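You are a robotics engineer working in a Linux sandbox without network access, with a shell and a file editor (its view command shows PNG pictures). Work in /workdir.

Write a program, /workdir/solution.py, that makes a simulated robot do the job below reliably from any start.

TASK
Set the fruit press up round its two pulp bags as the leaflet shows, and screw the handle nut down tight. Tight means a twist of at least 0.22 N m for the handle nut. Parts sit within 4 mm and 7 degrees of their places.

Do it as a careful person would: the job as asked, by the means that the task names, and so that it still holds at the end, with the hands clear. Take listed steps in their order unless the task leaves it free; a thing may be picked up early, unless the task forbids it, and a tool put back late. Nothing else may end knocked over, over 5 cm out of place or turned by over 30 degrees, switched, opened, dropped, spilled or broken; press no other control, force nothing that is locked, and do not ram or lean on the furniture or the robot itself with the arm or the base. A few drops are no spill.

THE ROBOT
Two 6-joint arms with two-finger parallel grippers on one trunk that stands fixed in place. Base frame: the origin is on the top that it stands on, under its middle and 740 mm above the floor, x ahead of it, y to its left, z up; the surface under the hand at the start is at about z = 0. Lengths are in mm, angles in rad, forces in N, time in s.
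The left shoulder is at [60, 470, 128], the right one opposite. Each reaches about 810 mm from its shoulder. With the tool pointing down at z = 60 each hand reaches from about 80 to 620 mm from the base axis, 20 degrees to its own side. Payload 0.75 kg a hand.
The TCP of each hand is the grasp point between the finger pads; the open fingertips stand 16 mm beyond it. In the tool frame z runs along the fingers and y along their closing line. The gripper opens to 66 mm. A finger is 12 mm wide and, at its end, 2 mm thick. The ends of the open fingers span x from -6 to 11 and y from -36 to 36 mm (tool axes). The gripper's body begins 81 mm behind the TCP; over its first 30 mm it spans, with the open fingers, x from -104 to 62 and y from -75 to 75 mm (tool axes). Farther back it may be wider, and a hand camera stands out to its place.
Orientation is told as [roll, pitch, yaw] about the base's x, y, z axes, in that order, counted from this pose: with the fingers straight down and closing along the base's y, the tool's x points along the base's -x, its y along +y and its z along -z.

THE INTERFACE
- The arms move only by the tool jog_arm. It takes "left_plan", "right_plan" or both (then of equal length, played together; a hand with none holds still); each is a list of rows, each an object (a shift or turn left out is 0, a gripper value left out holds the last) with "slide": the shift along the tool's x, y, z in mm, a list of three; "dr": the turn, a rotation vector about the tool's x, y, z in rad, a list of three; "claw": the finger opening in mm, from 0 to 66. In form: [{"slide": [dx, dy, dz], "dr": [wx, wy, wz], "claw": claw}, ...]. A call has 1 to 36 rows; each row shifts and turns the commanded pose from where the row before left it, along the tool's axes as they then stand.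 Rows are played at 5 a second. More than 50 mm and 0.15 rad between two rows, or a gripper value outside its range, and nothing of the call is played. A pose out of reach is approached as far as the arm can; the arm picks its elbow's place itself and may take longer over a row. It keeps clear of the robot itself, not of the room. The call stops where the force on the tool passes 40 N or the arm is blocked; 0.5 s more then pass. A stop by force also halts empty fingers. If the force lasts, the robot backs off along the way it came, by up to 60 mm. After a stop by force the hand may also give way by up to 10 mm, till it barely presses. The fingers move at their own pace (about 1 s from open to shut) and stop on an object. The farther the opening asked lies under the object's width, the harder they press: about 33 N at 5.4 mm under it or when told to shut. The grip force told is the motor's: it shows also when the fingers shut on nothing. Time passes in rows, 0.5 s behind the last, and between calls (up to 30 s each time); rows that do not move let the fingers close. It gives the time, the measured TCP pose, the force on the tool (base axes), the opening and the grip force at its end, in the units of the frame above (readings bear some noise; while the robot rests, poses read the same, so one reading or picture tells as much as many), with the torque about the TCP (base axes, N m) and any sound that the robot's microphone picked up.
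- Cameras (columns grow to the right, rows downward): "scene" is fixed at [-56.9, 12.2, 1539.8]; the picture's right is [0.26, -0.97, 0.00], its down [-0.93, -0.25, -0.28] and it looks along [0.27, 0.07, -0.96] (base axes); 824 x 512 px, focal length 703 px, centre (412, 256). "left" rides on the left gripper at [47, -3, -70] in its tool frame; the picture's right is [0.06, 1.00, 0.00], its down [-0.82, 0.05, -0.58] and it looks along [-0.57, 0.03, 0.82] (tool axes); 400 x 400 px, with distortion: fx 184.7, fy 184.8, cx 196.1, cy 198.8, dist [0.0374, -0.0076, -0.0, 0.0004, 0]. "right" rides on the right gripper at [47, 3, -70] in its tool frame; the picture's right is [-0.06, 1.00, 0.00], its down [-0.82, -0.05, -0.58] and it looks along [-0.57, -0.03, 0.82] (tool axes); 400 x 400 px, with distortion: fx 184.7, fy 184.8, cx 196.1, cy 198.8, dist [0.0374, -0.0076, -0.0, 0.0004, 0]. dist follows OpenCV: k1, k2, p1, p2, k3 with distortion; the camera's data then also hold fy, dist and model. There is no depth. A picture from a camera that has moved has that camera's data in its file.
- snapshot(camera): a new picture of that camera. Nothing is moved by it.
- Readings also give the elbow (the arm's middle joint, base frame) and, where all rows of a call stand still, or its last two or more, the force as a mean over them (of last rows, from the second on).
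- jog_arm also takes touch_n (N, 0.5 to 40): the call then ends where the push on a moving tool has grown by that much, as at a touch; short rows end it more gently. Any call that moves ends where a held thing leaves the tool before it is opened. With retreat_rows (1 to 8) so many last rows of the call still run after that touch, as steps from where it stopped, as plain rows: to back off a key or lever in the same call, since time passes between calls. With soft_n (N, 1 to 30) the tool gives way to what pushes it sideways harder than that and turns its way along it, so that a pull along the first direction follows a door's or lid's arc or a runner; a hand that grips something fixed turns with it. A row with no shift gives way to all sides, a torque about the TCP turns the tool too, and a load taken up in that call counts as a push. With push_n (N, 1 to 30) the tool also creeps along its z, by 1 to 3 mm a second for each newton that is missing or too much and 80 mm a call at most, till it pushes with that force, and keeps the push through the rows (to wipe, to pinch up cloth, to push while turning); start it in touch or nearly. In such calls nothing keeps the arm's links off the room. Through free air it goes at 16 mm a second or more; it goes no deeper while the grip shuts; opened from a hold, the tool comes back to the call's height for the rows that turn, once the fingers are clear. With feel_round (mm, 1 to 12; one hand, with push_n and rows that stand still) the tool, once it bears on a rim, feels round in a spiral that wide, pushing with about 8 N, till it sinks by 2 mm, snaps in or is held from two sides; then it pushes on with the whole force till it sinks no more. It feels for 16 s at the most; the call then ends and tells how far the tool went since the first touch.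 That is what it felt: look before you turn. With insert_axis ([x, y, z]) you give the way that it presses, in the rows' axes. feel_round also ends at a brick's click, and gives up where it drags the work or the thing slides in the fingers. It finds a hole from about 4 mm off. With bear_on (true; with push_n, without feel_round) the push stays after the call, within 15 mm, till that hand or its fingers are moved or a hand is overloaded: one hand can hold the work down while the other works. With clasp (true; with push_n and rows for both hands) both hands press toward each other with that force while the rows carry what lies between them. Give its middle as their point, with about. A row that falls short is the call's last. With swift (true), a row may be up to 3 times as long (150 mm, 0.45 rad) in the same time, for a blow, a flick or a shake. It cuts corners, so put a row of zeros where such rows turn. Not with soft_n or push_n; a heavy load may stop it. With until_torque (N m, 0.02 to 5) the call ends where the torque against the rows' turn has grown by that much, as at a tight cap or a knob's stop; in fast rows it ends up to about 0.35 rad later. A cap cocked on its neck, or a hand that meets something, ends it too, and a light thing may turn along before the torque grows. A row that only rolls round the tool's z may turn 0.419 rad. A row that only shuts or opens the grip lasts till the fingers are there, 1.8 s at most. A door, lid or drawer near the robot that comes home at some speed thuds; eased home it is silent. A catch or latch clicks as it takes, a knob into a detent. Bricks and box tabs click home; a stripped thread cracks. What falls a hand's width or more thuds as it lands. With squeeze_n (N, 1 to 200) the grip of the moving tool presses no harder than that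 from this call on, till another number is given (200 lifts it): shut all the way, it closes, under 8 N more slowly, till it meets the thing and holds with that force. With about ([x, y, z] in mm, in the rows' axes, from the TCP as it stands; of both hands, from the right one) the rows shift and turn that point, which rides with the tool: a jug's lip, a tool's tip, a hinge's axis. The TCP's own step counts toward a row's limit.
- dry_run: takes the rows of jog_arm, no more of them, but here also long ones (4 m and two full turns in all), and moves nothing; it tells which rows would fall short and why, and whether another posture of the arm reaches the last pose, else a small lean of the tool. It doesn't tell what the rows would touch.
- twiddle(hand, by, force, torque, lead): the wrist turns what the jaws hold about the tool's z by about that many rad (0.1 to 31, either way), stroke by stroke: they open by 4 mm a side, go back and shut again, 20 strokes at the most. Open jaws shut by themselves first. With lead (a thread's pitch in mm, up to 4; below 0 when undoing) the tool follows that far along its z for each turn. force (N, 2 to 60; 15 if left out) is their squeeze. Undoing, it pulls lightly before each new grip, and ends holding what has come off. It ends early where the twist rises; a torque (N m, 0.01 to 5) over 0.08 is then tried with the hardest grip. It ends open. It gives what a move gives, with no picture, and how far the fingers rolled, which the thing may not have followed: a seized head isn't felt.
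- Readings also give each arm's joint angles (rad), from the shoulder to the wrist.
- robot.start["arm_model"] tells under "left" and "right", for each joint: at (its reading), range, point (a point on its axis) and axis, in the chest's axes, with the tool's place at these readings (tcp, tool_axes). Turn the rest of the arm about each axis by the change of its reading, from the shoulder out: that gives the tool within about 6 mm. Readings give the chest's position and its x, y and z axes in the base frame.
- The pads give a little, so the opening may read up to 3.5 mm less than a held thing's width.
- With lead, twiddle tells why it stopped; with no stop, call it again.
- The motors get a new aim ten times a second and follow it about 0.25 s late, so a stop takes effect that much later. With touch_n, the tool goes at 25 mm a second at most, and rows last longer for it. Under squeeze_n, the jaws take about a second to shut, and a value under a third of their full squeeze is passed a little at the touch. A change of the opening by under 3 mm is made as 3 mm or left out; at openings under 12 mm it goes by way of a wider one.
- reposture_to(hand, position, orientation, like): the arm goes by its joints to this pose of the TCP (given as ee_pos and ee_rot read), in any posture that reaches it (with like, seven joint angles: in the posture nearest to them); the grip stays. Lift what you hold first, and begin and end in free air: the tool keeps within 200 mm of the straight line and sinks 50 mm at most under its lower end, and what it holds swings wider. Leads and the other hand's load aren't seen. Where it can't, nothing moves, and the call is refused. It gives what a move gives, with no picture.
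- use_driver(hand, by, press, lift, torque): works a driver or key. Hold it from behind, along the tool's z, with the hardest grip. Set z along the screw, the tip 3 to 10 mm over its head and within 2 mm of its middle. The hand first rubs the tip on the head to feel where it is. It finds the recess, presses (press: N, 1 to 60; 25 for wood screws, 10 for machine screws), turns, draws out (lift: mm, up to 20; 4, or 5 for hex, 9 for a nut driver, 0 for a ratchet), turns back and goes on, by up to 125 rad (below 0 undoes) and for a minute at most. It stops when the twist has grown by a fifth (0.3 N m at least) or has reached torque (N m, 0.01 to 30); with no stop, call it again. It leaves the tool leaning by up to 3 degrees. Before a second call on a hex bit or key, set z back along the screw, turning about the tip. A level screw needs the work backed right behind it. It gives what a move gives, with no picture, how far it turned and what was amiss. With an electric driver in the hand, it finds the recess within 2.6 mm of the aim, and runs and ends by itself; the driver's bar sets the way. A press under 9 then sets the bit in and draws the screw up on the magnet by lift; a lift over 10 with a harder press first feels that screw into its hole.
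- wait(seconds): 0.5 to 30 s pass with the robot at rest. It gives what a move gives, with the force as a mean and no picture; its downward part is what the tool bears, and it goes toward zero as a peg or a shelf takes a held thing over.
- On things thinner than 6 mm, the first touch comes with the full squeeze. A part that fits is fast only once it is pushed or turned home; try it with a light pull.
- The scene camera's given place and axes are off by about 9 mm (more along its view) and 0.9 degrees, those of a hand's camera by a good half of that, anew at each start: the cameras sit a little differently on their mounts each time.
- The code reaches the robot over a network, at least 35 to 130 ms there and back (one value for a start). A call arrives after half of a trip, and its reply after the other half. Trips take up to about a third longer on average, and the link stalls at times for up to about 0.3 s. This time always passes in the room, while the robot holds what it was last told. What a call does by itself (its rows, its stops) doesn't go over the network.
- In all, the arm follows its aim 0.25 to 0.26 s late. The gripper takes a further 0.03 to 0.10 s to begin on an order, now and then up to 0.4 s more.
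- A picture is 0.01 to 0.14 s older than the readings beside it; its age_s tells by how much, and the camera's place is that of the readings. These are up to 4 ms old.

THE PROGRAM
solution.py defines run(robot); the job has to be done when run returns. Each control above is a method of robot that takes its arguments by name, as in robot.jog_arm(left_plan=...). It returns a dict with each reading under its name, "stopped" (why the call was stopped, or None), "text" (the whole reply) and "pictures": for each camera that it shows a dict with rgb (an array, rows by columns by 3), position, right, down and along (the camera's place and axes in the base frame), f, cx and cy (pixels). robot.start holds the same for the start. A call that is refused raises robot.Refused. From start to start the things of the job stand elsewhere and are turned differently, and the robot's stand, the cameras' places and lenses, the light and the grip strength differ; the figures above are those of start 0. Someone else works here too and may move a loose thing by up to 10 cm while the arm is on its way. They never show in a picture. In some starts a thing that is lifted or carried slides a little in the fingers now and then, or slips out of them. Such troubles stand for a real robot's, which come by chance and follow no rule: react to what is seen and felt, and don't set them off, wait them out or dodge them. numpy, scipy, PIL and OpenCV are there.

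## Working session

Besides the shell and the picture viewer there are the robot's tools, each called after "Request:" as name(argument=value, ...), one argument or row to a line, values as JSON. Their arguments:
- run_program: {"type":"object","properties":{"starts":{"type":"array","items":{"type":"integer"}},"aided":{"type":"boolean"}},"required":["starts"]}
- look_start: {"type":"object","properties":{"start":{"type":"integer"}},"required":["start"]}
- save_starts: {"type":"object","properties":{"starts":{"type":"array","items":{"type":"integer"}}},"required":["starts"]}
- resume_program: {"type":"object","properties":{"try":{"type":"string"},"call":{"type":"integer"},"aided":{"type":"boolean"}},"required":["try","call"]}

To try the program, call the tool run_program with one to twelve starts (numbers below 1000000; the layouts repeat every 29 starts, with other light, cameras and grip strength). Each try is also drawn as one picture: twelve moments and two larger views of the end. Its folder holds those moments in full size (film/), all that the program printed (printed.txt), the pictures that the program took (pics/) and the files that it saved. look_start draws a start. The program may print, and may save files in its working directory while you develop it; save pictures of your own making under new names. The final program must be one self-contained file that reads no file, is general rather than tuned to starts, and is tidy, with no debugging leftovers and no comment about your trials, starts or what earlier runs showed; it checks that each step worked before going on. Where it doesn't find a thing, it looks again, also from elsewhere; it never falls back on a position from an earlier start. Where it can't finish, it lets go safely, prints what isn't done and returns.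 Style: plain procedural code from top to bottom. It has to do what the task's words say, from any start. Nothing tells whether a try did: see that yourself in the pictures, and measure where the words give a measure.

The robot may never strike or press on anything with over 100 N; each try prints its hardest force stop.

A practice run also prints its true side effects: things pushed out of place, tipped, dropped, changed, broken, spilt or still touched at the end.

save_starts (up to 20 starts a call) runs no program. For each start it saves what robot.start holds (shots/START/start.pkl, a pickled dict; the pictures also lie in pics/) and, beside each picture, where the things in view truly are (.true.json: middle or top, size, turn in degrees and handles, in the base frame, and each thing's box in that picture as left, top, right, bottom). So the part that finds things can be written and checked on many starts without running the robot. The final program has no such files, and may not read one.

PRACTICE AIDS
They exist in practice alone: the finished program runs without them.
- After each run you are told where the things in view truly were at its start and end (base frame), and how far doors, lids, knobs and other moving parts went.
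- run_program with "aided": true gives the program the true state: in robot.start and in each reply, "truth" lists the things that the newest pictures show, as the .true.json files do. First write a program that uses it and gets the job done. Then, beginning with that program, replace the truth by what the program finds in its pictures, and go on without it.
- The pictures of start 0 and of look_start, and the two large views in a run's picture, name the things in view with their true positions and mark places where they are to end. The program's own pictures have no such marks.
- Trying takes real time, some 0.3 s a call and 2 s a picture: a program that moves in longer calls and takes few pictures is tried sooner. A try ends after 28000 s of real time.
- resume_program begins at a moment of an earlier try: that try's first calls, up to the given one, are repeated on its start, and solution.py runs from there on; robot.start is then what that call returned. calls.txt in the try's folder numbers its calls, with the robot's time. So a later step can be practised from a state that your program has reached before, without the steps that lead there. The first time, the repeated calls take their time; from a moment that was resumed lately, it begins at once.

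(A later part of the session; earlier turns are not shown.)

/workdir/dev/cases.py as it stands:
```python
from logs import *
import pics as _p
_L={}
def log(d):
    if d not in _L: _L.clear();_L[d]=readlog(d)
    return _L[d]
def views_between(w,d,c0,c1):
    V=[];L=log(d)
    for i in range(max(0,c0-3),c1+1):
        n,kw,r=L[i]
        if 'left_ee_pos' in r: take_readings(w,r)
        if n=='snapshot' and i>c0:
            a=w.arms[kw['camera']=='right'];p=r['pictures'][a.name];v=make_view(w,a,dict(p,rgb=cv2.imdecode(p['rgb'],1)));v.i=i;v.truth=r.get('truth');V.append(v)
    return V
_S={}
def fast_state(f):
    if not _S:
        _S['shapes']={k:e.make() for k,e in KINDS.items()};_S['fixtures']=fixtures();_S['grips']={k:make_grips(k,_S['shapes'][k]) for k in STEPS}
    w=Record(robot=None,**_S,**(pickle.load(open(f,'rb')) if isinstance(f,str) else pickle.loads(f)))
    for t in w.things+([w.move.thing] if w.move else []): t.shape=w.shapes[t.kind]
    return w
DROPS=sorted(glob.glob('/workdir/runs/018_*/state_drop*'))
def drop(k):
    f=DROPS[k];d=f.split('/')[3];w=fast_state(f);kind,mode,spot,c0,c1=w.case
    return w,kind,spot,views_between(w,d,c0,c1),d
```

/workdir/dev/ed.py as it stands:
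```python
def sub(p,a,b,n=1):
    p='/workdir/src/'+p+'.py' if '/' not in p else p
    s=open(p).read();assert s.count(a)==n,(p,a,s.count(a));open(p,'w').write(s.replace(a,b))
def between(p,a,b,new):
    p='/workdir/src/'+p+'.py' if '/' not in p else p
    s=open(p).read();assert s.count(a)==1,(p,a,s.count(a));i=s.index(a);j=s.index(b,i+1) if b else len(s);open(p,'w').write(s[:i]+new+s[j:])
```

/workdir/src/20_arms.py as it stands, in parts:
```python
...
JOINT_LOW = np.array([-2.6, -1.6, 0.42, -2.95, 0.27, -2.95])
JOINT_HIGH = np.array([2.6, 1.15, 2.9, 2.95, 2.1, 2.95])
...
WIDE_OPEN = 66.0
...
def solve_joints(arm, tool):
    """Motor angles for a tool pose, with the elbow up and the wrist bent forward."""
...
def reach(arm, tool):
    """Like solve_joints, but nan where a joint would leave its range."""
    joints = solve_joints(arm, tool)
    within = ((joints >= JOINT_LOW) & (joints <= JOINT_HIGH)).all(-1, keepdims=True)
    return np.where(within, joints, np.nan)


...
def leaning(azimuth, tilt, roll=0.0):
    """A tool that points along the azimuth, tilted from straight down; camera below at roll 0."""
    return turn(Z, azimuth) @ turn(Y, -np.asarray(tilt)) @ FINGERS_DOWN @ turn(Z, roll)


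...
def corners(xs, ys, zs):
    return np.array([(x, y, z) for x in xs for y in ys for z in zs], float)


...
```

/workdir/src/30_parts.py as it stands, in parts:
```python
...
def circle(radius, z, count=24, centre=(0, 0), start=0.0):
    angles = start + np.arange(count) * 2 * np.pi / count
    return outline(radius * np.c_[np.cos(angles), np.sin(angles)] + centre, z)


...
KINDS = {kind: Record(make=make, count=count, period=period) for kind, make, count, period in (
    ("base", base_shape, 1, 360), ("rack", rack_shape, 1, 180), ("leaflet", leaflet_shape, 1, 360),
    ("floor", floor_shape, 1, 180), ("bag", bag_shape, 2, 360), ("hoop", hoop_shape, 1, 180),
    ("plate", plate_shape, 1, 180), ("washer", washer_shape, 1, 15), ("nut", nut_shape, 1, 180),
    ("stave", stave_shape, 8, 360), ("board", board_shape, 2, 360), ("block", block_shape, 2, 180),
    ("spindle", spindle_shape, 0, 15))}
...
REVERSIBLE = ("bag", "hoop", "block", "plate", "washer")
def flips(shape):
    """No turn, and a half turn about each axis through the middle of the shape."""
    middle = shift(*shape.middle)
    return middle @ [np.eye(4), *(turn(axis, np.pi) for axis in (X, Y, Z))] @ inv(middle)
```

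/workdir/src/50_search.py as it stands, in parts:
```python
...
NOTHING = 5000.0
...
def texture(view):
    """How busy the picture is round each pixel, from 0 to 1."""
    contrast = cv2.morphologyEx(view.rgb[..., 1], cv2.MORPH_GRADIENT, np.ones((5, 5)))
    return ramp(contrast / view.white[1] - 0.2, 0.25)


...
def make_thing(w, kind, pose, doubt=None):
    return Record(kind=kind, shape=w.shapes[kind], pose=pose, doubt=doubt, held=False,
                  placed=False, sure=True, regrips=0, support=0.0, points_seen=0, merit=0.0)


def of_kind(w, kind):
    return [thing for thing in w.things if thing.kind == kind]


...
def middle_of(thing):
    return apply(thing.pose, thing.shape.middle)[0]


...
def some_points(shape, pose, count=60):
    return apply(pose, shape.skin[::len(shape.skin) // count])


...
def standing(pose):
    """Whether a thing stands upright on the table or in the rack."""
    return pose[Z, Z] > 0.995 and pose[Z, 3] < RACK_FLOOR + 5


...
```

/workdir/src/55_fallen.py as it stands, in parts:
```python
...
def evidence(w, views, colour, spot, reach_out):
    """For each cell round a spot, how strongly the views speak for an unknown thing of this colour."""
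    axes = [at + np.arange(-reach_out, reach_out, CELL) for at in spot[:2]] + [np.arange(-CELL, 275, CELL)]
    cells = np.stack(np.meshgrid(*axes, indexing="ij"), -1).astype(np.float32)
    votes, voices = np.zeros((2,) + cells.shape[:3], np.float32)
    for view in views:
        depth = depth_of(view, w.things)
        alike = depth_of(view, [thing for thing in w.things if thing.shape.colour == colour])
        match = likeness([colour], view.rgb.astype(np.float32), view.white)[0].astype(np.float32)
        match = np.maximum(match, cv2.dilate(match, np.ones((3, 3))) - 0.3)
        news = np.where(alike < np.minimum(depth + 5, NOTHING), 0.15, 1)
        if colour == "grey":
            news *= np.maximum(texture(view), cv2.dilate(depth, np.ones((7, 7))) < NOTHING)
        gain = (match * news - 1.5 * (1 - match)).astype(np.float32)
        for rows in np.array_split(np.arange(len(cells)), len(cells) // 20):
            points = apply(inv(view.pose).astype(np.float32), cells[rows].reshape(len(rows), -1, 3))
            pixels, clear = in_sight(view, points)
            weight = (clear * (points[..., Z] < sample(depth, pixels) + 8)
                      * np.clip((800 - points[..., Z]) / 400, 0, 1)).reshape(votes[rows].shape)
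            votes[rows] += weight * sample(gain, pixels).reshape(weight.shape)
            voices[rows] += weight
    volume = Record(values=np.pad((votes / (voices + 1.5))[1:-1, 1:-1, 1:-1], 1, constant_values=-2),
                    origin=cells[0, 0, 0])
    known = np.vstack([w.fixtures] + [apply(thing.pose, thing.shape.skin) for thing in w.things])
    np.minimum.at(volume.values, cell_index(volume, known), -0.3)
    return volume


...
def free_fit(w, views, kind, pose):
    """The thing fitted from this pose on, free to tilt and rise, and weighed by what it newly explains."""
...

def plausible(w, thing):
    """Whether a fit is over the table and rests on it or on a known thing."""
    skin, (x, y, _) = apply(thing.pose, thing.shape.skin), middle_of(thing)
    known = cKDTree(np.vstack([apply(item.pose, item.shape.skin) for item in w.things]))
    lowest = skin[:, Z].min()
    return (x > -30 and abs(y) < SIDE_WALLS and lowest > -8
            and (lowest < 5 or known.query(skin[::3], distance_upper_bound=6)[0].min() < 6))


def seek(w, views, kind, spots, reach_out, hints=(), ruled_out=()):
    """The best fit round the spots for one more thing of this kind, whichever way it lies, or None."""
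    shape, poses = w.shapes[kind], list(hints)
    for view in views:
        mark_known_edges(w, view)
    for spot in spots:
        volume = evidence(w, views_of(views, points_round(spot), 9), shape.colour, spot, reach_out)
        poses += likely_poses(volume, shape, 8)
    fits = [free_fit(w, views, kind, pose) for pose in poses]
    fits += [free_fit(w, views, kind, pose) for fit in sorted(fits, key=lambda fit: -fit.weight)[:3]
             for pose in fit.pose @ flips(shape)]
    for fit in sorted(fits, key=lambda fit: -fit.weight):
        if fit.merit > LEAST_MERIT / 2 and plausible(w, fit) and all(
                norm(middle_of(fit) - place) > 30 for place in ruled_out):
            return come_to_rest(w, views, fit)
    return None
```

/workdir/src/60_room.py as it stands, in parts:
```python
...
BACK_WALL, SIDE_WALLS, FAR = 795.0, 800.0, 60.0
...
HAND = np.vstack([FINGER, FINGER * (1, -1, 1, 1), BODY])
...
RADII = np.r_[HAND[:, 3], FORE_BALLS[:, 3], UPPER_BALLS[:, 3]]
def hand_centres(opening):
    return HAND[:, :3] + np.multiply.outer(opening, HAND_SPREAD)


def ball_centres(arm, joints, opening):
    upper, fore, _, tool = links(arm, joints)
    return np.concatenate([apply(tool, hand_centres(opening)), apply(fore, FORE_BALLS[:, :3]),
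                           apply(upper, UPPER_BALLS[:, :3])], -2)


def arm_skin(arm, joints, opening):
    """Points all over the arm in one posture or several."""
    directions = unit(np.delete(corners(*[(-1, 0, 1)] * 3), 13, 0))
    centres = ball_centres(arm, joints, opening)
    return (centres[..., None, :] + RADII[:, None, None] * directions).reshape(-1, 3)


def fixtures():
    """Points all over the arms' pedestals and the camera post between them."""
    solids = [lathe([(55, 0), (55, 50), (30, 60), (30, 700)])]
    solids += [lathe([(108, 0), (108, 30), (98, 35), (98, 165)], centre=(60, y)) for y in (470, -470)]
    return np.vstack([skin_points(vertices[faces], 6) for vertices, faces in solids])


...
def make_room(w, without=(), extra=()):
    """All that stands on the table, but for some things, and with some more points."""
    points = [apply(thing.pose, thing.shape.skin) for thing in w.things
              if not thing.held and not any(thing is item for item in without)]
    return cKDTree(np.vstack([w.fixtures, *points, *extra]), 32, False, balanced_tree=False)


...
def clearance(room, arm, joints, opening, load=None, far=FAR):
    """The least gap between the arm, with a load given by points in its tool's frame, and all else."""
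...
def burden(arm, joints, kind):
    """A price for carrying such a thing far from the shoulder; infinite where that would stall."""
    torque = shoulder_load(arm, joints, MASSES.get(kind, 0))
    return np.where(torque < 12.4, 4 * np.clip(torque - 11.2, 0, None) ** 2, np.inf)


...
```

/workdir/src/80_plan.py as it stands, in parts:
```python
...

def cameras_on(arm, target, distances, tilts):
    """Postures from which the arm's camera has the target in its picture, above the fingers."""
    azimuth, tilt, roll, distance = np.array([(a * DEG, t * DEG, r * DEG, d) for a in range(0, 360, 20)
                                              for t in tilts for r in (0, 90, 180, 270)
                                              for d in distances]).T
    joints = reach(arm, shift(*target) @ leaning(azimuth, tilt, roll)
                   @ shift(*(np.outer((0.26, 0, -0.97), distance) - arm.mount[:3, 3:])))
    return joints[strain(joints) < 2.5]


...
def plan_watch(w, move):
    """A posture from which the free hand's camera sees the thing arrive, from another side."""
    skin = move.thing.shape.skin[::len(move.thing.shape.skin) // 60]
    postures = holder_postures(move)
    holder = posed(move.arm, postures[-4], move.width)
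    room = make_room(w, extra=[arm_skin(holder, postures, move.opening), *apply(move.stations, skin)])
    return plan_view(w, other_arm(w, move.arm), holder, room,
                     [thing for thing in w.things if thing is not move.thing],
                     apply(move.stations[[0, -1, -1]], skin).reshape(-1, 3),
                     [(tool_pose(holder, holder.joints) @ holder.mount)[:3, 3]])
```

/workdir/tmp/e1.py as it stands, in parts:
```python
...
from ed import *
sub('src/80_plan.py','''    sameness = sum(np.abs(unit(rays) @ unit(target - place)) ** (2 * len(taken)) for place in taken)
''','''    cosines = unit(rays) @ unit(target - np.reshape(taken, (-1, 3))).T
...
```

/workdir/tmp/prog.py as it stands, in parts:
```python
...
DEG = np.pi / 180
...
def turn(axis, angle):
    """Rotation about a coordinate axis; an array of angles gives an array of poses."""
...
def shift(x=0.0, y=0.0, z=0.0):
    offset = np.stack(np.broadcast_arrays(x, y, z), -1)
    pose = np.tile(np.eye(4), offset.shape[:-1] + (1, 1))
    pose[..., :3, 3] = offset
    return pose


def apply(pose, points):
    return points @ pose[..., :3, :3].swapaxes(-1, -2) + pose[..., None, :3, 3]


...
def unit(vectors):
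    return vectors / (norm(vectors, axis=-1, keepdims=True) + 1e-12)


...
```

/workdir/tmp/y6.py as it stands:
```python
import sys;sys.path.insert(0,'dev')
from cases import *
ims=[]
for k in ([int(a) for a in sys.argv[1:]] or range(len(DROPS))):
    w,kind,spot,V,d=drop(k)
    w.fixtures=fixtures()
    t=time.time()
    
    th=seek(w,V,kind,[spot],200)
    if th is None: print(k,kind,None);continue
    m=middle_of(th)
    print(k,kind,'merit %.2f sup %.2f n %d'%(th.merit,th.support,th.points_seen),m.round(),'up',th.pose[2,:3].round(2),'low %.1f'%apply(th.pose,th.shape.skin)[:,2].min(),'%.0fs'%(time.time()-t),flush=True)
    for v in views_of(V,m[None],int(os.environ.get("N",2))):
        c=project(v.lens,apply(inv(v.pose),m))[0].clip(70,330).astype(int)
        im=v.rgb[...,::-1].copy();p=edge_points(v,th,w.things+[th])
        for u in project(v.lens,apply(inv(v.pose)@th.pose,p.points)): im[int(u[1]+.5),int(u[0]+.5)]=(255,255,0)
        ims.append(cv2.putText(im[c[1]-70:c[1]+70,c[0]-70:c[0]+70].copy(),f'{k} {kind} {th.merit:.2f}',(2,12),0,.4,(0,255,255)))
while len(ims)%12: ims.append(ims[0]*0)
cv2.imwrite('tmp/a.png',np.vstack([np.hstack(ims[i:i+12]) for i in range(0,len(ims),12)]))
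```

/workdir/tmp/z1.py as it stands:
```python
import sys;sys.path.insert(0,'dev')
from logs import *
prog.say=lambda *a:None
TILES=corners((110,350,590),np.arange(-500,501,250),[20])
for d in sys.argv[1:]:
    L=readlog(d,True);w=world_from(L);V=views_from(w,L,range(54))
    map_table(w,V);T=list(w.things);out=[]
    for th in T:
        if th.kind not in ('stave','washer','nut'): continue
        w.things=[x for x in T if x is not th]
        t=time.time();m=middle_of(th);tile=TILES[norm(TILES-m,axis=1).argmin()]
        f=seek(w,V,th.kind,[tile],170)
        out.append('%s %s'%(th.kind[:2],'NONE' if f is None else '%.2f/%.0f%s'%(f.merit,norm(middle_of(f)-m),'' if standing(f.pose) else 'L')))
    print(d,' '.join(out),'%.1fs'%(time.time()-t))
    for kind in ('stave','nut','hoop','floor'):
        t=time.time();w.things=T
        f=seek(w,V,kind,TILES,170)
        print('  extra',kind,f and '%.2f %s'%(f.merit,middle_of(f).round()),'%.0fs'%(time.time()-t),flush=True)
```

View /workdir/tmp/a.png

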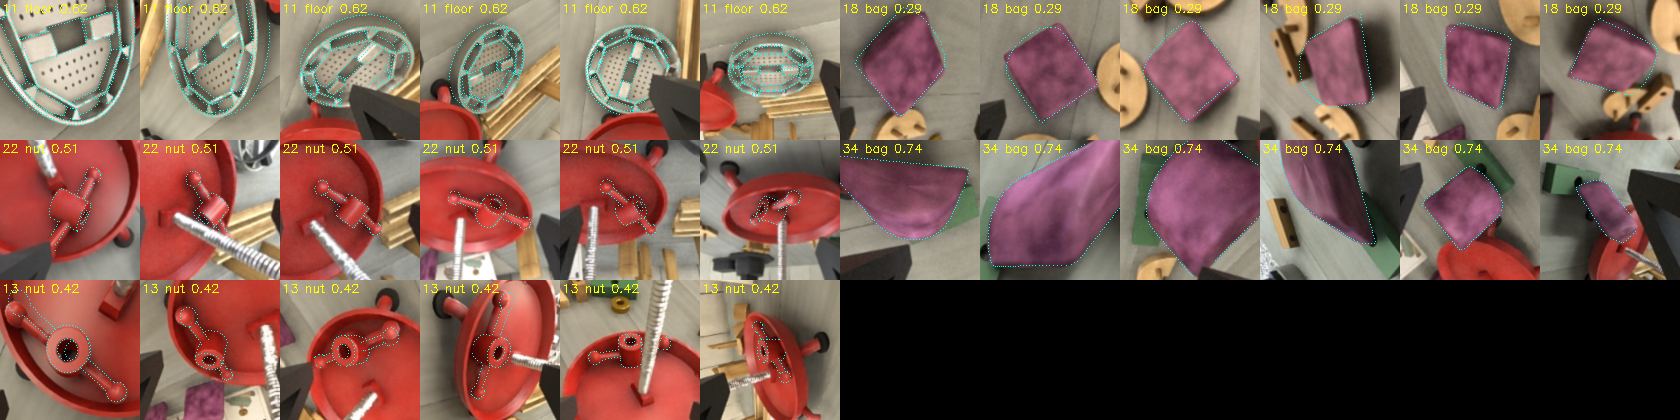

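```bash
cd /workdir; python - <<'E'
import sys;sys.path.insert(0,'dev')
from ed import *
sub('55_fallen','''        news = np.where(alike < np.minimum(depth + 5, NOTHING), 0.15, 1)
        if colour == "grey":
            news *= np.maximum(texture(view), cv2.dilate(depth, np.ones((7, 7))) < NOTHING)
''','''        marked = texture(view) * (1 - cv2.dilate(view.known_edges, np.ones((5, 5))))
        news = np.where(alike < np.minimum(depth + 5, NOTHING), 0.1 + 0.6 * marked, 1)
        if colour == "grey":
            news *= np.maximum(marked, cv2.dilate(depth, np.ones((7, 7))) < NOTHING)
''')
sub('55_fallen','''    fits = [free_fit(w, views, kind, pose) for pose in poses]
    fits += [free_fit(w, views, kind, pose) for fit in sorted(fits, key=lambda fit: -fit.weight)[:3]
             for pose in fit.pose @ flips(shape)]
''','''    fits = sorted((free_fit(w, views, kind, pose) for pose in poses), key=lambda fit: -fit.weight)
    poses = [pose for fit in fits[:3] for pose in fit.pose @ flips(shape)[1:]]
    if fits and fits[0].merit < 0.6:
        poses += list(laid_flat(shape, fits[0].pose))
    fits += [free_fit(w, views, kind, pose) for pose in poses]
''')
sub('55_fallen','''def plausible(''','''def laid_flat(shape, pose):
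    """The pose turned by quarters in all ways about its middle, and set on the table."""
    turns = np.tile(np.eye(4), (24, 1, 1))
    turns[:, :3, :3] = Rotation.create_group("O").as_matrix()
    poses = pose @ shift(*shape.middle) @ turns @ shift(*-shape.middle)
    return shift(z=-apply(poses, shape.skin)[..., Z].min(1)) @ poses


def plausible(''')
E
python tmp/y6.py | awk '{printf "%s %s %s %s| ", $1,$2,$4,$NF} END{print ""}'; python tmp/z1.py 017_start22 017_start20 2>&1 | cut -c1-420
```

```text
0 bag 0.75 2s| 1 nut 0.58 1s| 2 bag 0.72 1s| 3 plate 0.45 3s| 4 stave 0.67 2s| 5 board 0.72 2s| 6 bag 0.66 1s| 7 stave 0.39 3s| 8 nut 0.49 1s| 9 plate 0.84 2s| 10 stave 0.69 2s| 11 floor 0.62 4s| 12 board 0.78 2s| 13 nut 0.56 3s| 14 board 0.69 2s| 15 nut 0.40 3s| 16 block 0.73 1s| 17 plate 0.70 1s| 18 bag 0.78 2s| 19 floor 0.28 3s| 20 block 0.80 1s| 21 hoop 0.52 4s| 22 nut 0.51 3s| 23 bag 0.82 2s| 24 stave 0.72 2s| 25 washer 0.54 2s| 26 hoop 0.41 4s| 27 bag 0.79 1s| 28 washer 0.66 1s| 29 board 0.68 2s| 30 nut 0.64 2s| 31 bag 0.61 2s| 32 board 0.74 2s| 33 block 0.81 2s| 34 bag 0.74 2s| 35 floor 0.53 4s| 
017_start22 wa 0.54/0 nu 0.74/0 st 0.57/1 st 0.67/1 st 0.55/0 st 0.55/1 st 0.55/0 st 0.59/0 st 0.55/1 3.4s
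  extra stave 0.29 [512. 350.  21.] 12s
  extra nut 0.17 [ 695. -138.  144.] 10s
  extra hoop None 11s
  extra floor 0.21 [ -6. 164.  61.] 19s
017_start20 wa 0.66/0 nu 0.78/0 st 0.75/0 st 0.64/2L st 0.70/0 st 0.71/0 st 0.70/0 st 0.71/1 st 0.70/0 st NONE 2.7s
  extra stave 0.33 [440. 272.  28.] 12s
  extra nut 0.29 [ 661. -106.  182.] 10s
  extra hoop 0.28 [ 106. -373.   71.] 11s
  extra floor 0.24 [ 598. -331.  126.] 18s
```

```bash
cd /workdir; python - <<'E'
s=open('src/80_plan.py').read()
tail=s[s.index('def cameras_on('):]
head='''

# ---------------------------------------------------------------- ways to hold the things

PAD_CENTRE = np.array([4, 0, 9.0])
GAPE = 11.0
ROUND = range(0, 360, 30)

# Grips for a thing that stands: the pads' x and y, the lowest z of the fingertips, the tool's
# azimuths, the width between the pads and a price for being second best.
GRIPS = {
    "floor": [(0, 34, 7.5, [-90], 17, 0), (0, -34, 7.5, [90], 17, 0),
              (78, 0, 10, [90, -90], 5, 3), (-78, 0, 10, [90, -90], 5, 3)],
    "bag": [(0.2 - y * y / 400, y, 73, [90, -90], 41 - y * y / 200, abs(y) / 20)
            for y in (-19, 0, 19)],
    "stave": [(-1.9, 0, 96, [90, -90], 9.2, 0), (-2.5, 0, 92, [0, 180], 42, 0.5),
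              (-2.1, -12, 96, [90], 9, 3), (-2.1, 12, 96, [-90], 9, 3)],
    "hoop": [(0, y, 2, [90, -90], 11, 0) for y in (-85, 85)],
    "board": [(-5.5, y, 19, ROUND, 9.8, 0) for y in (-26, 26)],
    "block": [(x, 0, 15, [0, 180], 24, 0) for x in (-22, 0, 22)]
             + [(-28, 0, 22, [0], 24, 4), (28, 0, 22, [180], 24, 4)],
    "plate": [(0, y, 5, [90, -90], 40, abs(y) / 60) for y in (-28, -15, 0, 15, 28)],
    "washer": [(0, 0, 2, ROUND, 41, 0)],
    "nut": [(0, 0, z, [-25, 0, 25, 155, 180, 205], 35, price) for z, price in ((14, 0), (21, 3))]}

# Where a thing can be pinched from any side: the x, y and z of the middle between the pads, the
# closing axis, turns about the thing's z that give more such places, the width and a price.
PINCHES = {
    "floor": [([0], [38], [13], X, (0, 180), 17, 0), ([77.5], [0], [18], X, range(0, 360, 45), 5, 2),
              ([0], [50.3], [5], Y, (0, 180), 59.4, 3), ([73], [0], [12], Z, ROUND, 24, 5)],
    "bag": [([0], [0], (24, 46, 68), X, [0], 41, 0), ([-0.7], (-19, 19), (24, 68), X, [0], 39, 1)],
    "stave": [([-1.5], [0], range(15, 100, 15), Y, [0], 42, 0), ([-1.9], [0], [103], X, [0], 9, 1),
              ([-0.5], (-12, 0, 12), (12, 45, 80), X, [0], 12, 1)],
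    "hoop": [([0], [85], [9], X, (0, 180), 11, 0), ([71.8], [0], [9], X, ROUND, 2, 4)],
    "board": [([-1.3], (-18, 18), [8], X, [0], 55, 1), ([-18], (-42, -24, 24, 42), [8], Z, [0], 15.6, 1),
              ([12], (-20, 0, 20), [8], Z, [0], 15.6, 1)],
    "block": [((-30, -12, 12, 30), [0], [17], Y, [0], 24, 0), ((-33, -12, 12, 33), [0], [17], Z, [0], 34, 1)],
    "plate": [([0], (-38, -15, 15, 38), [11], X, [0], 40, 0), ([0], (-38, -20, 20, 38), [11], Z, [0], 22, 1)],
    "washer": [([0], [0], [5.5], X, ROUND, 41, 0), ([14], [0], [5.5], Z, ROUND, 11, 1)],
    "nut": [([0], [0], (6, 17, 28), Y, (-25, 0, 25), 35, 0), ([0], (-10, 10), [17], Z, [0], 34, 1),
            ((-28, 28), [0], [16], Y, [0], 10, 4), ((-28, 28), [0], [16], Z, [0], 10, 4)]}
CLOSING = {X: turn(Z, np.pi / 2), Y: np.eye(4), Z: turn(X, np.pi / 2)}


def grip_set(poses, holds, widths, openings, prices):
    """Grips: the tool's poses in the thing's frame before and after the fingers shut, and so on."""
    return Record(poses=poses, holds=holds, widths=widths, openings=openings, prices=prices)


def subset(grips, keep):
    return Record(**{name: values[keep] for name, values in vars(grips).items()})


def hand_fits(shape, grips):
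    """Which grips keep the open hand off the thing."""
    gaps = cKDTree(shape.skin).query(apply(grips.poses, hand_centres(grips.openings)),
                                     distance_upper_bound=25)[0] - HAND[:, 3]
    return gaps.min(1) > 1


def tilt_price(tools):
    return (np.arccos(np.clip(-tools[:, Z, Z], -1, 1)) / (50 * DEG)) ** 2


def usual_grips(kind, shape):
    poses, facts = [], []
    for x, y, lowest, azimuths, width, price in GRIPS[kind]:
        for azimuth, tilt, roll in corners(azimuths, range(0, 81, 10), (0, 180)) * DEG:
            tool = leaning(azimuth, tilt, roll)
            pad, tips = apply(tool, PAD_CENTRE)[0], apply(tool, corners((-1, 9), [0], [16]))
            poses.append(shift(x - pad[X], y - pad[Y], lowest - tips[:, Z].min()) @ tool)
            facts.append((width, price))
    poses, (widths, prices) = np.array(poses), np.transpose(facts)
    grips = grip_set(poses, poses, widths, widths + GAPE, prices + tilt_price(poses))
    return subset(grips, hand_fits(shape, grips))


def all_pinches(w, kind):
    """Tool poses in the thing's frame, widths and prices: the usual grips, and all round each pinch."""
    usual = w.grips[kind]
    poses, facts = list(usual.poses), list(zip(usual.widths, usual.prices - tilt_price(usual.poses)))
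    for xs, ys, zs, axis, turns, width, price in PINCHES[kind]:
        for middle in corners(xs, ys, zs):
            about, side, roll = corners(turns, np.arange(0, 360, 12), (0, 180)).T * DEG
            poses += list(turn(Z, about) @ shift(*middle) @ CLOSING[axis] @ turn(Y, side)
                          @ turn(Z, roll) @ shift(*-PAD_CENTRE))
            facts += [(width, price)] * len(about)
    return np.array(poses), *np.transpose(facts)


def awkward_grips(w, thing, slants):
    """Grips for a thing however it lies; the fingers meet it at these slants and turn it as they shut."""
    holds, widths, prices = all_pinches(w, thing.kind)
    pinch, slant = np.indices((len(holds), len(slants))).reshape(2, -1)
    degrees = Rotation.from_matrix(slants[:, :3, :3]).magnitude()[slant] / DEG
    openings = np.minimum(widths[pinch] + GAPE + degrees / 2, WIDE_OPEN)
    tools = thing.pose @ holds[pinch] @ slants[slant]
    tips = apply(tools, corners((-1, 9), [0], [16]))[..., Z].min(1) - abs(tools[:, Z, Y]) * openings / 2
    rise = np.clip(apply(thing.pose, thing.shape.skin)[:, Z].min() + 1.5 - tips, 0, None)
    holds = holds[pinch] @ shift(x=rise * tools[:, Z, X], z=rise * tools[:, Z, Z])
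    grips = grip_set(inv(thing.pose) @ shift(z=rise) @ tools, holds, widths[pinch], openings,
                     prices[pinch] + tilt_price(tools) + rise / 5 + degrees / 8)
    grips = subset(grips, (rise < 7) & (tools[:, Z, Z] < 0.1))
    grips = subset(grips, hand_fits(thing.shape, grips))
    if thing.kind in REVERSIBLE and not standing(thing.pose):
        grips = subset(grips, np.arange(2 * len(grips.poses)) // 2)
        grips.holds[1::2] = flips(thing.shape)[1] @ grips.holds[1::2]
    return grips


def grip_slants(kind):
    """Turns of the tool away from a grip, about its pads; a bag also rocks on its round back."""
    pivots = [(Z, 0, angle) for angle in range(8, 49, 8)] + [(X, 0, angle) for angle in (12, 24)]
    if kind == "bag":
        pivots += [(X, y, angle) for y in (-31, 31) for angle in (35, 42, 49)]
    return np.array([shift(*PAD_CENTRE + (0, y, 0)) @ turn(axis, sense * angle * DEG)
                     @ shift(*(0, aside - y, 0) - PAD_CENTRE)
                     for axis, y, angle in pivots for sense in (1, -1) for aside in (-7, 0, 7)])


# ---------------------------------------------------------------- planning

STANDOFF, LIFT = 70.0, 38.0
OVER_TABLE = np.array([45, 12])

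# In the leaflet's order. For each kind: its offset from the spindle and height over the tray, the
# turns about the spindle that give its places, and the stations on the way there, each as the
# distance outward from the place and the height above it.
STEPS = {kind: Record(offset=offset, turns=turns, stations=stations)
         for kind, offset, turns, stations in (
    ("floor", (0, 0, 1.2), [0], [(0, 216), (0, 11)]),
    ("bag", (31.5, 0, 7), [0, 180], [(30, 39), (0, 20)]),
    ("stave", (66.5, 0, 7.2), range(0, 360, 45), [(28, 33), (0, 21)]),
    ("hoop", (0, 0, 101.6), [0], [(0, 118), (0, 30)]),
    ("board", (29.5, 0, 99.3), [0, 180], [(22, 46), (0, 32)]),
    ("block", (0, 26, 115), [0, 180], [(18, 42), (0, 28)]),
    ("plate", (0, 0, 149.1), [0], [(0, 70), (0, 59)]),
    ("washer", (0, 0, 171), [0], [(0, 48), (0, 37)]),
    ("nut", (0, 0, 194.6), [0], [(0, 26), (0, 14)]))}


def next_kind(w):
    """The first kind in the leaflet's order that is not all in place."""
    for kind in STEPS:
        if sum(thing.placed for thing in of_kind(w, kind)) < KINDS[kind].count:
            return kind
    return None


def loose_things(w):
    return [thing for thing in w.things if thing.kind in STEPS and not thing.placed]


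def free_places(w, kind):
    """The places still open to this kind; each is a list of poses that look alike."""
    step, alike = STEPS[kind], np.arange(0, 360, max(KINDS[kind].period, 60)) * DEG
    if kind == "nut":
        alike = np.arange(0, 360, 30) * DEG
    places = [w.tray @ turn(Z, angle * DEG) @ shift(*step.offset) @ turn(Z, alike)
              for angle in step.turns]
    taken = [thing.pose[:3, 3] for thing in of_kind(w, kind) if thing.placed]
    return [place for place in places if all(norm(place[0, :3, 3] - spot) > 15 for spot in taken)]


def stations_to(w, kind, seat):
    """Where a thing pauses on its way to a seat in the press."""
    outward = unit((seat - w.tray)[:2, 3])
    return np.array([shift(*(out * outward), up) @ seat for out, up in STEPS[kind].stations])


def on_spindle(w, thing):
    """Whether the spindle passes through the thing."""
    spindle = apply(inv(thing.pose) @ w.tray, corners([0], [0], range(8, 205, 4)))
    inside = ((spindle > thing.shape.low) & (spindle < thing.shape.high)).all(1)
    return not any(STEPS[thing.kind].offset[:2]) and inside.any()


def way_out(w, thing):
    """The shift that takes a thing clear of all round it with the least scraping."""
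    if standing(thing.pose):
        return shift(z=LIFT)
    skin = some_points(thing.shape, thing.pose, 300)
    if on_spindle(w, thing):
        return shift(z=w.tray[Z, 3] + 222 - skin[:, Z].min())
    ways = unit(np.vstack([(0, 0, 1), circle(1, 0.15, 8), circle(1, 1.2, 8)]))
    ways = np.vstack([length * ways for length in (LIFT, 70, 110)])
    gaps = make_room(w, [thing]).query(skin + np.linspace(0, ways, 13)[1:, :, None],
                                       distance_upper_bound=12)[0]
    lengths = norm(ways, axis=1)
    prices = ((gaps < 2.5).mean((0, 2)) * lengths * 4 + 0.5 * np.clip(12 - gaps[-1].min(1), 0, None)
              + lengths / 25 + norm(ways[:, :2], axis=1) / 20)
    return shift(*ways[prices.argmin()])


def strain(joints):
    """A price for postures near the ends of the joints' ranges; infinite beyond them."""
    slack = np.minimum(joints - JOINT_LOW, JOINT_HIGH - joints)
    return np.nan_to_num((3 * np.clip(1 - slack / 0.3, 0, 1) ** 2).sum(-1), nan=np.inf)


def rate(room, arm, tools, openings, kind):
    """A price for each row of tool poses that a hand with such a thing is to pass through."""
    joints = reach(arm, tools)
    prices = (strain(joints) + burden(arm, joints, kind)).max(1)
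    prices[~(abs(np.diff(joints, axis=1)).max((1, 2)) < 1.2)] = np.inf
    gaps = np.full(len(tools), FAR)
    for k in range(tools.shape[1]):
        alive = np.flatnonzero(np.isfinite(prices))
        for first in range(0, len(alive), 500):
            rows = alive[first:first + 500]
            gaps[rows] = np.minimum(gaps[rows], clearance(
                room, arm, joints[rows, k], openings[rows], far=14))
        prices[gaps < 0.5] = np.inf
    return prices + 6 * np.clip(1 - gaps / 14, 0, 1) ** 3


def pick_tools(pose, grips, lift=shift(z=LIFT)):
    """For each grip, the tool's way: looking, nearing, gripping and lifting."""
    tools = pose @ grips
    return np.stack([tools @ shift(z=-STANDOFF), tools @ shift(z=-25), tools, lift @ tools], -3)


def put_tools(stations, seat, holds):
    """For each grip, the tool's way: through the stations, to the seat and back from it."""
    poses = [stations[0], (stations[0] + stations[-1]) / 2, stations[-1], seat]
    return np.stack([pose @ holds for pose in poses]
                    + [seat @ holds @ shift(z=-back) for back in (20, 55)], -3)


def pick_prices(w, thing, grips):
    """The price of picking the thing up, for each arm and grip; what has failed before is dear."""
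    room, tools = make_room(w, [thing]), pick_tools(thing.pose, grips.poses, way_out(w, thing))
    prices = np.array([rate(room, arm, tools, grips.openings, thing.kind) for arm in w.arms])
    marks = np.array([(0, 0, 0), (40, 0, -100.0)])
    for arm, tool in w.failures:
        apart = norm(apply(tools[:, 2], marks) - apply(tool, marks), axis=(1, 2))
        prices[int(arm is w.arms[1])] += 6 * np.exp(-(apart / 60) ** 2)
    return prices + grips.prices


def put_prices(w, room, kind, place, grips):
    """The price of putting a thing in this place, for each of its seats, each arm and each grip."""
    return np.array([[rate(room, arm, put_tools(stations_to(w, kind, seat), seat, grips.holds),
                           np.minimum(grips.widths + GAPE, WIDE_OPEN), kind)
                      for arm in w.arms] for seat in place])


def cheapest(prices, count=1):
    """The indices of the lowest finite prices."""
    order = np.argsort(prices, axis=None)[:count]
    return [np.unravel_index(k, prices.shape) for k in order if np.isfinite(prices.flat[k])]


def make_move(w, thing, grips, arm, grip, seat, stations, goal):
    """A move of a thing by an arm. Its goal is the "press", the "table" or the other "hand"."""
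    return Record(thing=thing, arm=w.arms[arm], grip=grips.poses[grip], hold=grips.holds[grip],
                  width=grips.widths[grip], opening=grips.openings[grip], lift=way_out(w, thing),
                  seat=seat, stations=stations, goal=goal, usual=grips is w.grips[thing.kind])


def move_to_press(w, thing, grips, place, prices):
    """The move with the lowest of these prices, which go by seat, arm and grip; or None."""
    for seat, arm, grip in cheapest(prices):
        return make_move(w, thing, grips, arm, grip, place[seat],
                         stations_to(w, thing.kind, place[seat]), "press")
    return None


def free_spots(shape, stance, room):
    """Poses in which a thing could rest on the open table, and a price for each."""
    spots = corners(np.arange(130, 650, 25), np.arange(-400, 401, 25), [15])
    reach_out = norm(apply(stance, shape.skin)[:, :2], axis=1).max()
    gaps = np.min([room.query(spots + (0, 0, up), distance_upper_bound=250)[0]
                   for up in (0, 50, 100)], 0) - reach_out
    spots, gaps = spots[gaps > 18], gaps[gaps > 18]
    poses = shift(*spots.T[:2])[:, None] @ turn(Z, np.arange(0, 360, 20) * DEG) @ stance
    return poses.reshape(-1, 4, 4), np.repeat(3 * np.clip(1 - gaps / 80, 0, 1) ** 2, poses.shape[1])


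def move_to_table(w, thing, grips, firsts, seconds=None, stance=np.eye(4)):
    """A move to a spot on the table, in this stance, or None.

    firsts are the prices of taking the thing now, by arm and grip. If it is to be taken up again,
    seconds are the prices of going on with each of the usual grips.
    """
    room = make_room(w, [thing])
    spots, crowding = free_spots(thing.shape, stance, room)
    lowest = (apply(stance @ grips.holds, hand_centres(grips.openings))[..., Z] - HAND[:, 3]).min(1)
    legs = [(grips, np.where(lowest > -2, firsts + tilt_price(stance @ grips.holds), np.inf))]
    if seconds is not None:
        legs.append((w.grips[thing.kind], seconds))
    hope, tables = crowding + norm((spots - thing.pose)[:, :3, 3], axis=1) / 400, []
    for held, prices in legs:
        options = cheapest(prices, 16)
        totals = np.reshape([prices[arm, grip] + sum(
            strain(reach(w.arms[arm], spots @ held.holds[grip] @ shift(z=-back))) for back in (0, STANDOFF))
            for arm, grip in options], (len(options), len(spots)))
        tables.append((held, prices, options, totals))
        hope = hope + totals.min(0, initial=np.inf)
    best, move = np.inf, None
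    for (spot,) in cheapest(hope + np.random.default_rng(0).uniform(0, 1, len(hope)), 120):
        price, choices = crowding[spot], []
        for held, prices, options, totals in tables:
            arm, grip = options[totals[:, spot].argmin()]
            price += prices[arm, grip] + rate(room, w.arms[arm], pick_tools(
                spots[spot], held.holds[[grip]]), held.openings[[grip]], thing.kind)[0]
            choices.append((arm, grip))
        if price < best:
            best, move = price, (*choices[0], spots[spot], shift(z=OVER_TABLE) @ spots[spot])
    return move and make_move(w, thing, grips, *move, "table")


def meeting_poses(thing, room):
    """Poses of all kinds in the open air between the arms, and a price for each."""
    random = np.random.default_rng(0)
    middles = random.uniform((150, -180, 130), (520, 180, 380), (20000, 3))
    middles = middles[room.query(middles)[0] > thing.shape.radius + 40]
    poses = shift(*middles.T)
    poses[:, :3, :3] = Rotation.from_quat(random.normal(size=(len(poses), 4))).as_matrix()
    return poses @ shift(*-thing.shape.middle), middles[:, Z] / 100


def move_to_hand(w, thing, grips, firsts, seconds):
    """A move that hands the thing to the other hand, which takes it with a usual grip; or None."""
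    room, usual, backs = make_room(w, [thing]), w.grips[thing.kind], shift(z=[0, -25, -STANDOFF])
    meetings, heights = meeting_poses(thing, room)
    pairs = np.full(firsts.shape + usual.prices.shape, np.inf)
    for arm, grip in cheapest(firsts, 60):
        hand = apply(grips.holds[grip] @ backs[:2], hand_centres(grips.widths[grip] + GAPE))
        giver, free = cKDTree(ball_skin(hand, HAND[:, 3])), np.isfinite(seconds[1 - arm])
        gaps = (giver.query(apply(usual.poses[free], hand_centres(usual.openings[free])),
                            distance_upper_bound=45)[0] - HAND[:, 3]).min(1, initial=20)
        pairs[arm, grip, free] = (firsts[arm, grip] + seconds[1 - arm, free]
                                  + np.where(gaps > 4, 60 / (gaps + 2).clip(1), np.inf))
    best, move = np.inf, None
    for arm, grip, take in cheapest(pairs + np.random.default_rng(0).uniform(0, 1.5, pairs.shape), 30):
        giver, taker = w.arms[arm], w.arms[1 - arm]
        gives, takes = grips.holds[grip] @ backs, usual.poses[take] @ backs
        hope = heights + strain(reach(giver, meetings @ gives[0])) + strain(reach(taker, meetings @ takes[0]))
        for (k,) in cheapest(hope, 6):
            price = pairs[arm, grip, take] + heights[k] + rate(
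                room, giver, (meetings[k] @ gives)[None], grips.openings[[grip]], thing.kind)[0] + rate(
                room, taker, (meetings[k] @ takes)[None], usual.openings[[take]], thing.kind)[0]
            if price < best:
                best, move = price, make_move(w, thing, grips, arm, grip, meetings[k], None, "hand")
                move.onward = make_move(w, thing, usual, 1 - arm, take, None, None, None)
    return move


def onward_prices(w, thing):
    """The price of going on with each arm and usual grip, once the thing has been set right."""
    usual = w.grips[thing.kind]
    if thing.kind != next_kind(w):
        return np.array([usual.prices, usual.prices])
    room = make_room(w, [thing])
    return usual.prices + np.min([put_prices(w, room, thing.kind, place, usual).min(0)
                                  for place in free_places(w, thing.kind)], 0)


def plan_with(w, thing, grips, firsts, to_press):
    """A move with one of these grips: into the press, else upright onto the table, else to the other hand."""
    best = np.argsort(firsts.min(0))[:400]
    best = best[np.isfinite(firsts.min(0)[best])]
    if not len(best):
        return None
    grips, firsts = subset(grips, best), firsts[:, best]
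    if to_press and thing.kind == next_kind(w):
        room, places = make_room(w, [thing]), free_places(w, thing.kind)
        prices = np.array([firsts + put_prices(w, room, thing.kind, place, grips) for place in places])
        for place, *_ in cheapest(prices):
            return move_to_press(w, thing, grips, places[place], prices[place])
    seconds = onward_prices(w, thing)
    return (move_to_table(w, thing, grips, firsts, seconds)
            or move_to_hand(w, thing, grips, firsts, seconds))


def plan_awkward(w, thing):
    """A move for a thing that has fallen, or that no usual grip can take; or None."""
    for slants in (np.eye(4)[None], grip_slants(thing.kind)):
        grips = awkward_grips(w, thing, slants)
        move = len(grips.poses) and plan_with(w, thing, grips, pick_prices(w, thing, grips), True)
        if move:
            return move
    return None


def plan_held(w, arm, to_press):
    """A move for the thing that the arm holds; if there is no better one, it is laid down as it lay."""
    thing, hold, width = arm.load, inv(arm.grip)[None], np.array([arm.held_width + 2])
    grips = grip_set(hold, hold, width, np.minimum(width + GAPE, WIDE_OPEN), np.zeros(1))
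    firsts = np.array([[0 if item is arm else np.inf] for item in w.arms])
    stance = arm.stance @ shift(*-thing.shape.middle)
    stance = shift(z=-apply(stance, thing.shape.skin)[:, Z].min()) @ stance
    return (plan_with(w, thing, grips, firsts, to_press)
            or move_to_table(w, thing, grips, firsts, None, stance))


def plan_standing(w, things):
    """A move for one of these standing things of a kind: into the press, or to a new grip; or None."""
    kind = things[0].kind
    places, usual = free_places(w, kind), w.grips[kind]
    picks = [pick_prices(w, thing, usual) for thing in things]
    room = make_room(w, [thing for thing in things if kind != "stave"])
    puts = [put_prices(w, room, kind, place, usual) for place in places]
    direct = np.array([[(pick + put).min() for put in puts] for pick in picks])
    indirect = np.array([[pick.min() + (put + usual.prices).min() + 5 + 10 * thing.regrips for put in puts]
                         for thing, pick in zip(things, picks)])
    pairs = list(zip(*linear_sum_assignment(np.minimum(np.minimum(direct, indirect), 100))))
    moves = [(direct[i, j], move_to_press(w, things[i], usual, places[j], picks[i] + puts[j]))
             for i, j in pairs if direct[i, j] <= indirect[i, j] and np.isfinite(direct[i, j])]
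    if moves:
        return min(moves, key=lambda item: item[0] - item[1].width / 10)[1]
    for i, j in sorted(pairs, key=lambda pair: indirect[pair]):
        move = move_to_table(w, things[i], usual, picks[i], puts[j].min(0) + usual.prices)
        if move:
            return move
    return None


def with_things(w, things):
    return Record(**{**vars(w), "things": things})


def plan_fetch(w):
    """A move that fetches a later part which the growing press would put out of reach, or None."""
    for thing in loose_things(w):
        if next_kind(w) not in ("bag", "stave") or thing.kind in ("bag", "stave") or thing.regrips > 1:
            continue
        earlier, usual = list(STEPS)[:list(STEPS).index(thing.kind)], w.grips[thing.kind]
        coming = [make_thing(w, part, place[0]) for part in earlier for place in free_places(w, part)]
        staying = [item for item in w.things if item.placed or item.kind not in earlier]
        later = pick_prices(with_things(w, staying + coming), thing, usual).min()
        if later < 13:
            continue
        now, crowded, move = pick_prices(w, thing, usual), with_things(w, w.things + coming), None
        if now.min() < later - 4:
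            move = move_to_table(crowded, thing, usual, now, onward_prices(w, thing))
        elif np.isinf(later):
            move = plan_awkward(w, thing)
        if move:
            return move
    return None


def plan_move(w):
    """The next move: for what is in a hand, else for what has fallen, else for the leaflet's next part."""
    for arm in w.arms:
        if arm.load:
            return plan_held(w, arm, True)
    due = [thing for thing in loose_things(w) if thing.kind == next_kind(w)]
    fallen = [thing for thing in loose_things(w) if not standing(thing.pose)]
    ready = [thing for thing in due if standing(thing.pose)]
    for thing in sorted(fallen, key=lambda thing: -middle_of(thing)[Z]):
        move = plan_awkward(w, thing)
        if move:
            return move
    move = plan_fetch(w) or ready and plan_standing(w, ready)
    for thing in sorted(ready, key=lambda thing: thing.regrips):
        move = move or plan_awkward(w, thing)
    return move or None


# ---------------------------------------------------------------- choosing where to look from

def holder_postures(move):
    """The postures that the working arm passes through as it picks the thing up and puts it down."""
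    tools = [] if move.thing.held else [pick_tools(move.thing.pose, move.grip, move.lift)]
    if move.goal == "hand":
        return solve_joints(move.arm, np.vstack(tools + [[move.seat @ move.hold]]))
    return solve_joints(move.arm, np.vstack(tools + [put_tools(move.stations, move.seat, move.hold)]))


'''
open('src/80_plan.py','w').write(head+tail)
import sys;sys.path.insert(0,'dev')
from ed import *
sub('80_plan','skin = move.thing.shape.skin[::len(move.thing.shape.skin) // 60]','skin = some_points(move.thing.shape, np.eye(4))')
between('60_room','def arm_skin','def fixtures','''def ball_skin(centres, radii):
    directions = unit(np.delete(corners(*[(-1, 0, 1)] * 3), 13, 0))
    return (centres[..., None, :] + radii[:, None, None] * directions).reshape(-1, 3)


def arm_skin(arm, joints, opening):
    """Points all over the arm in one posture or several."""
    return ball_skin(ball_centres(arm, joints, opening), RADII)


''')
E
```

```text
(no output)
```

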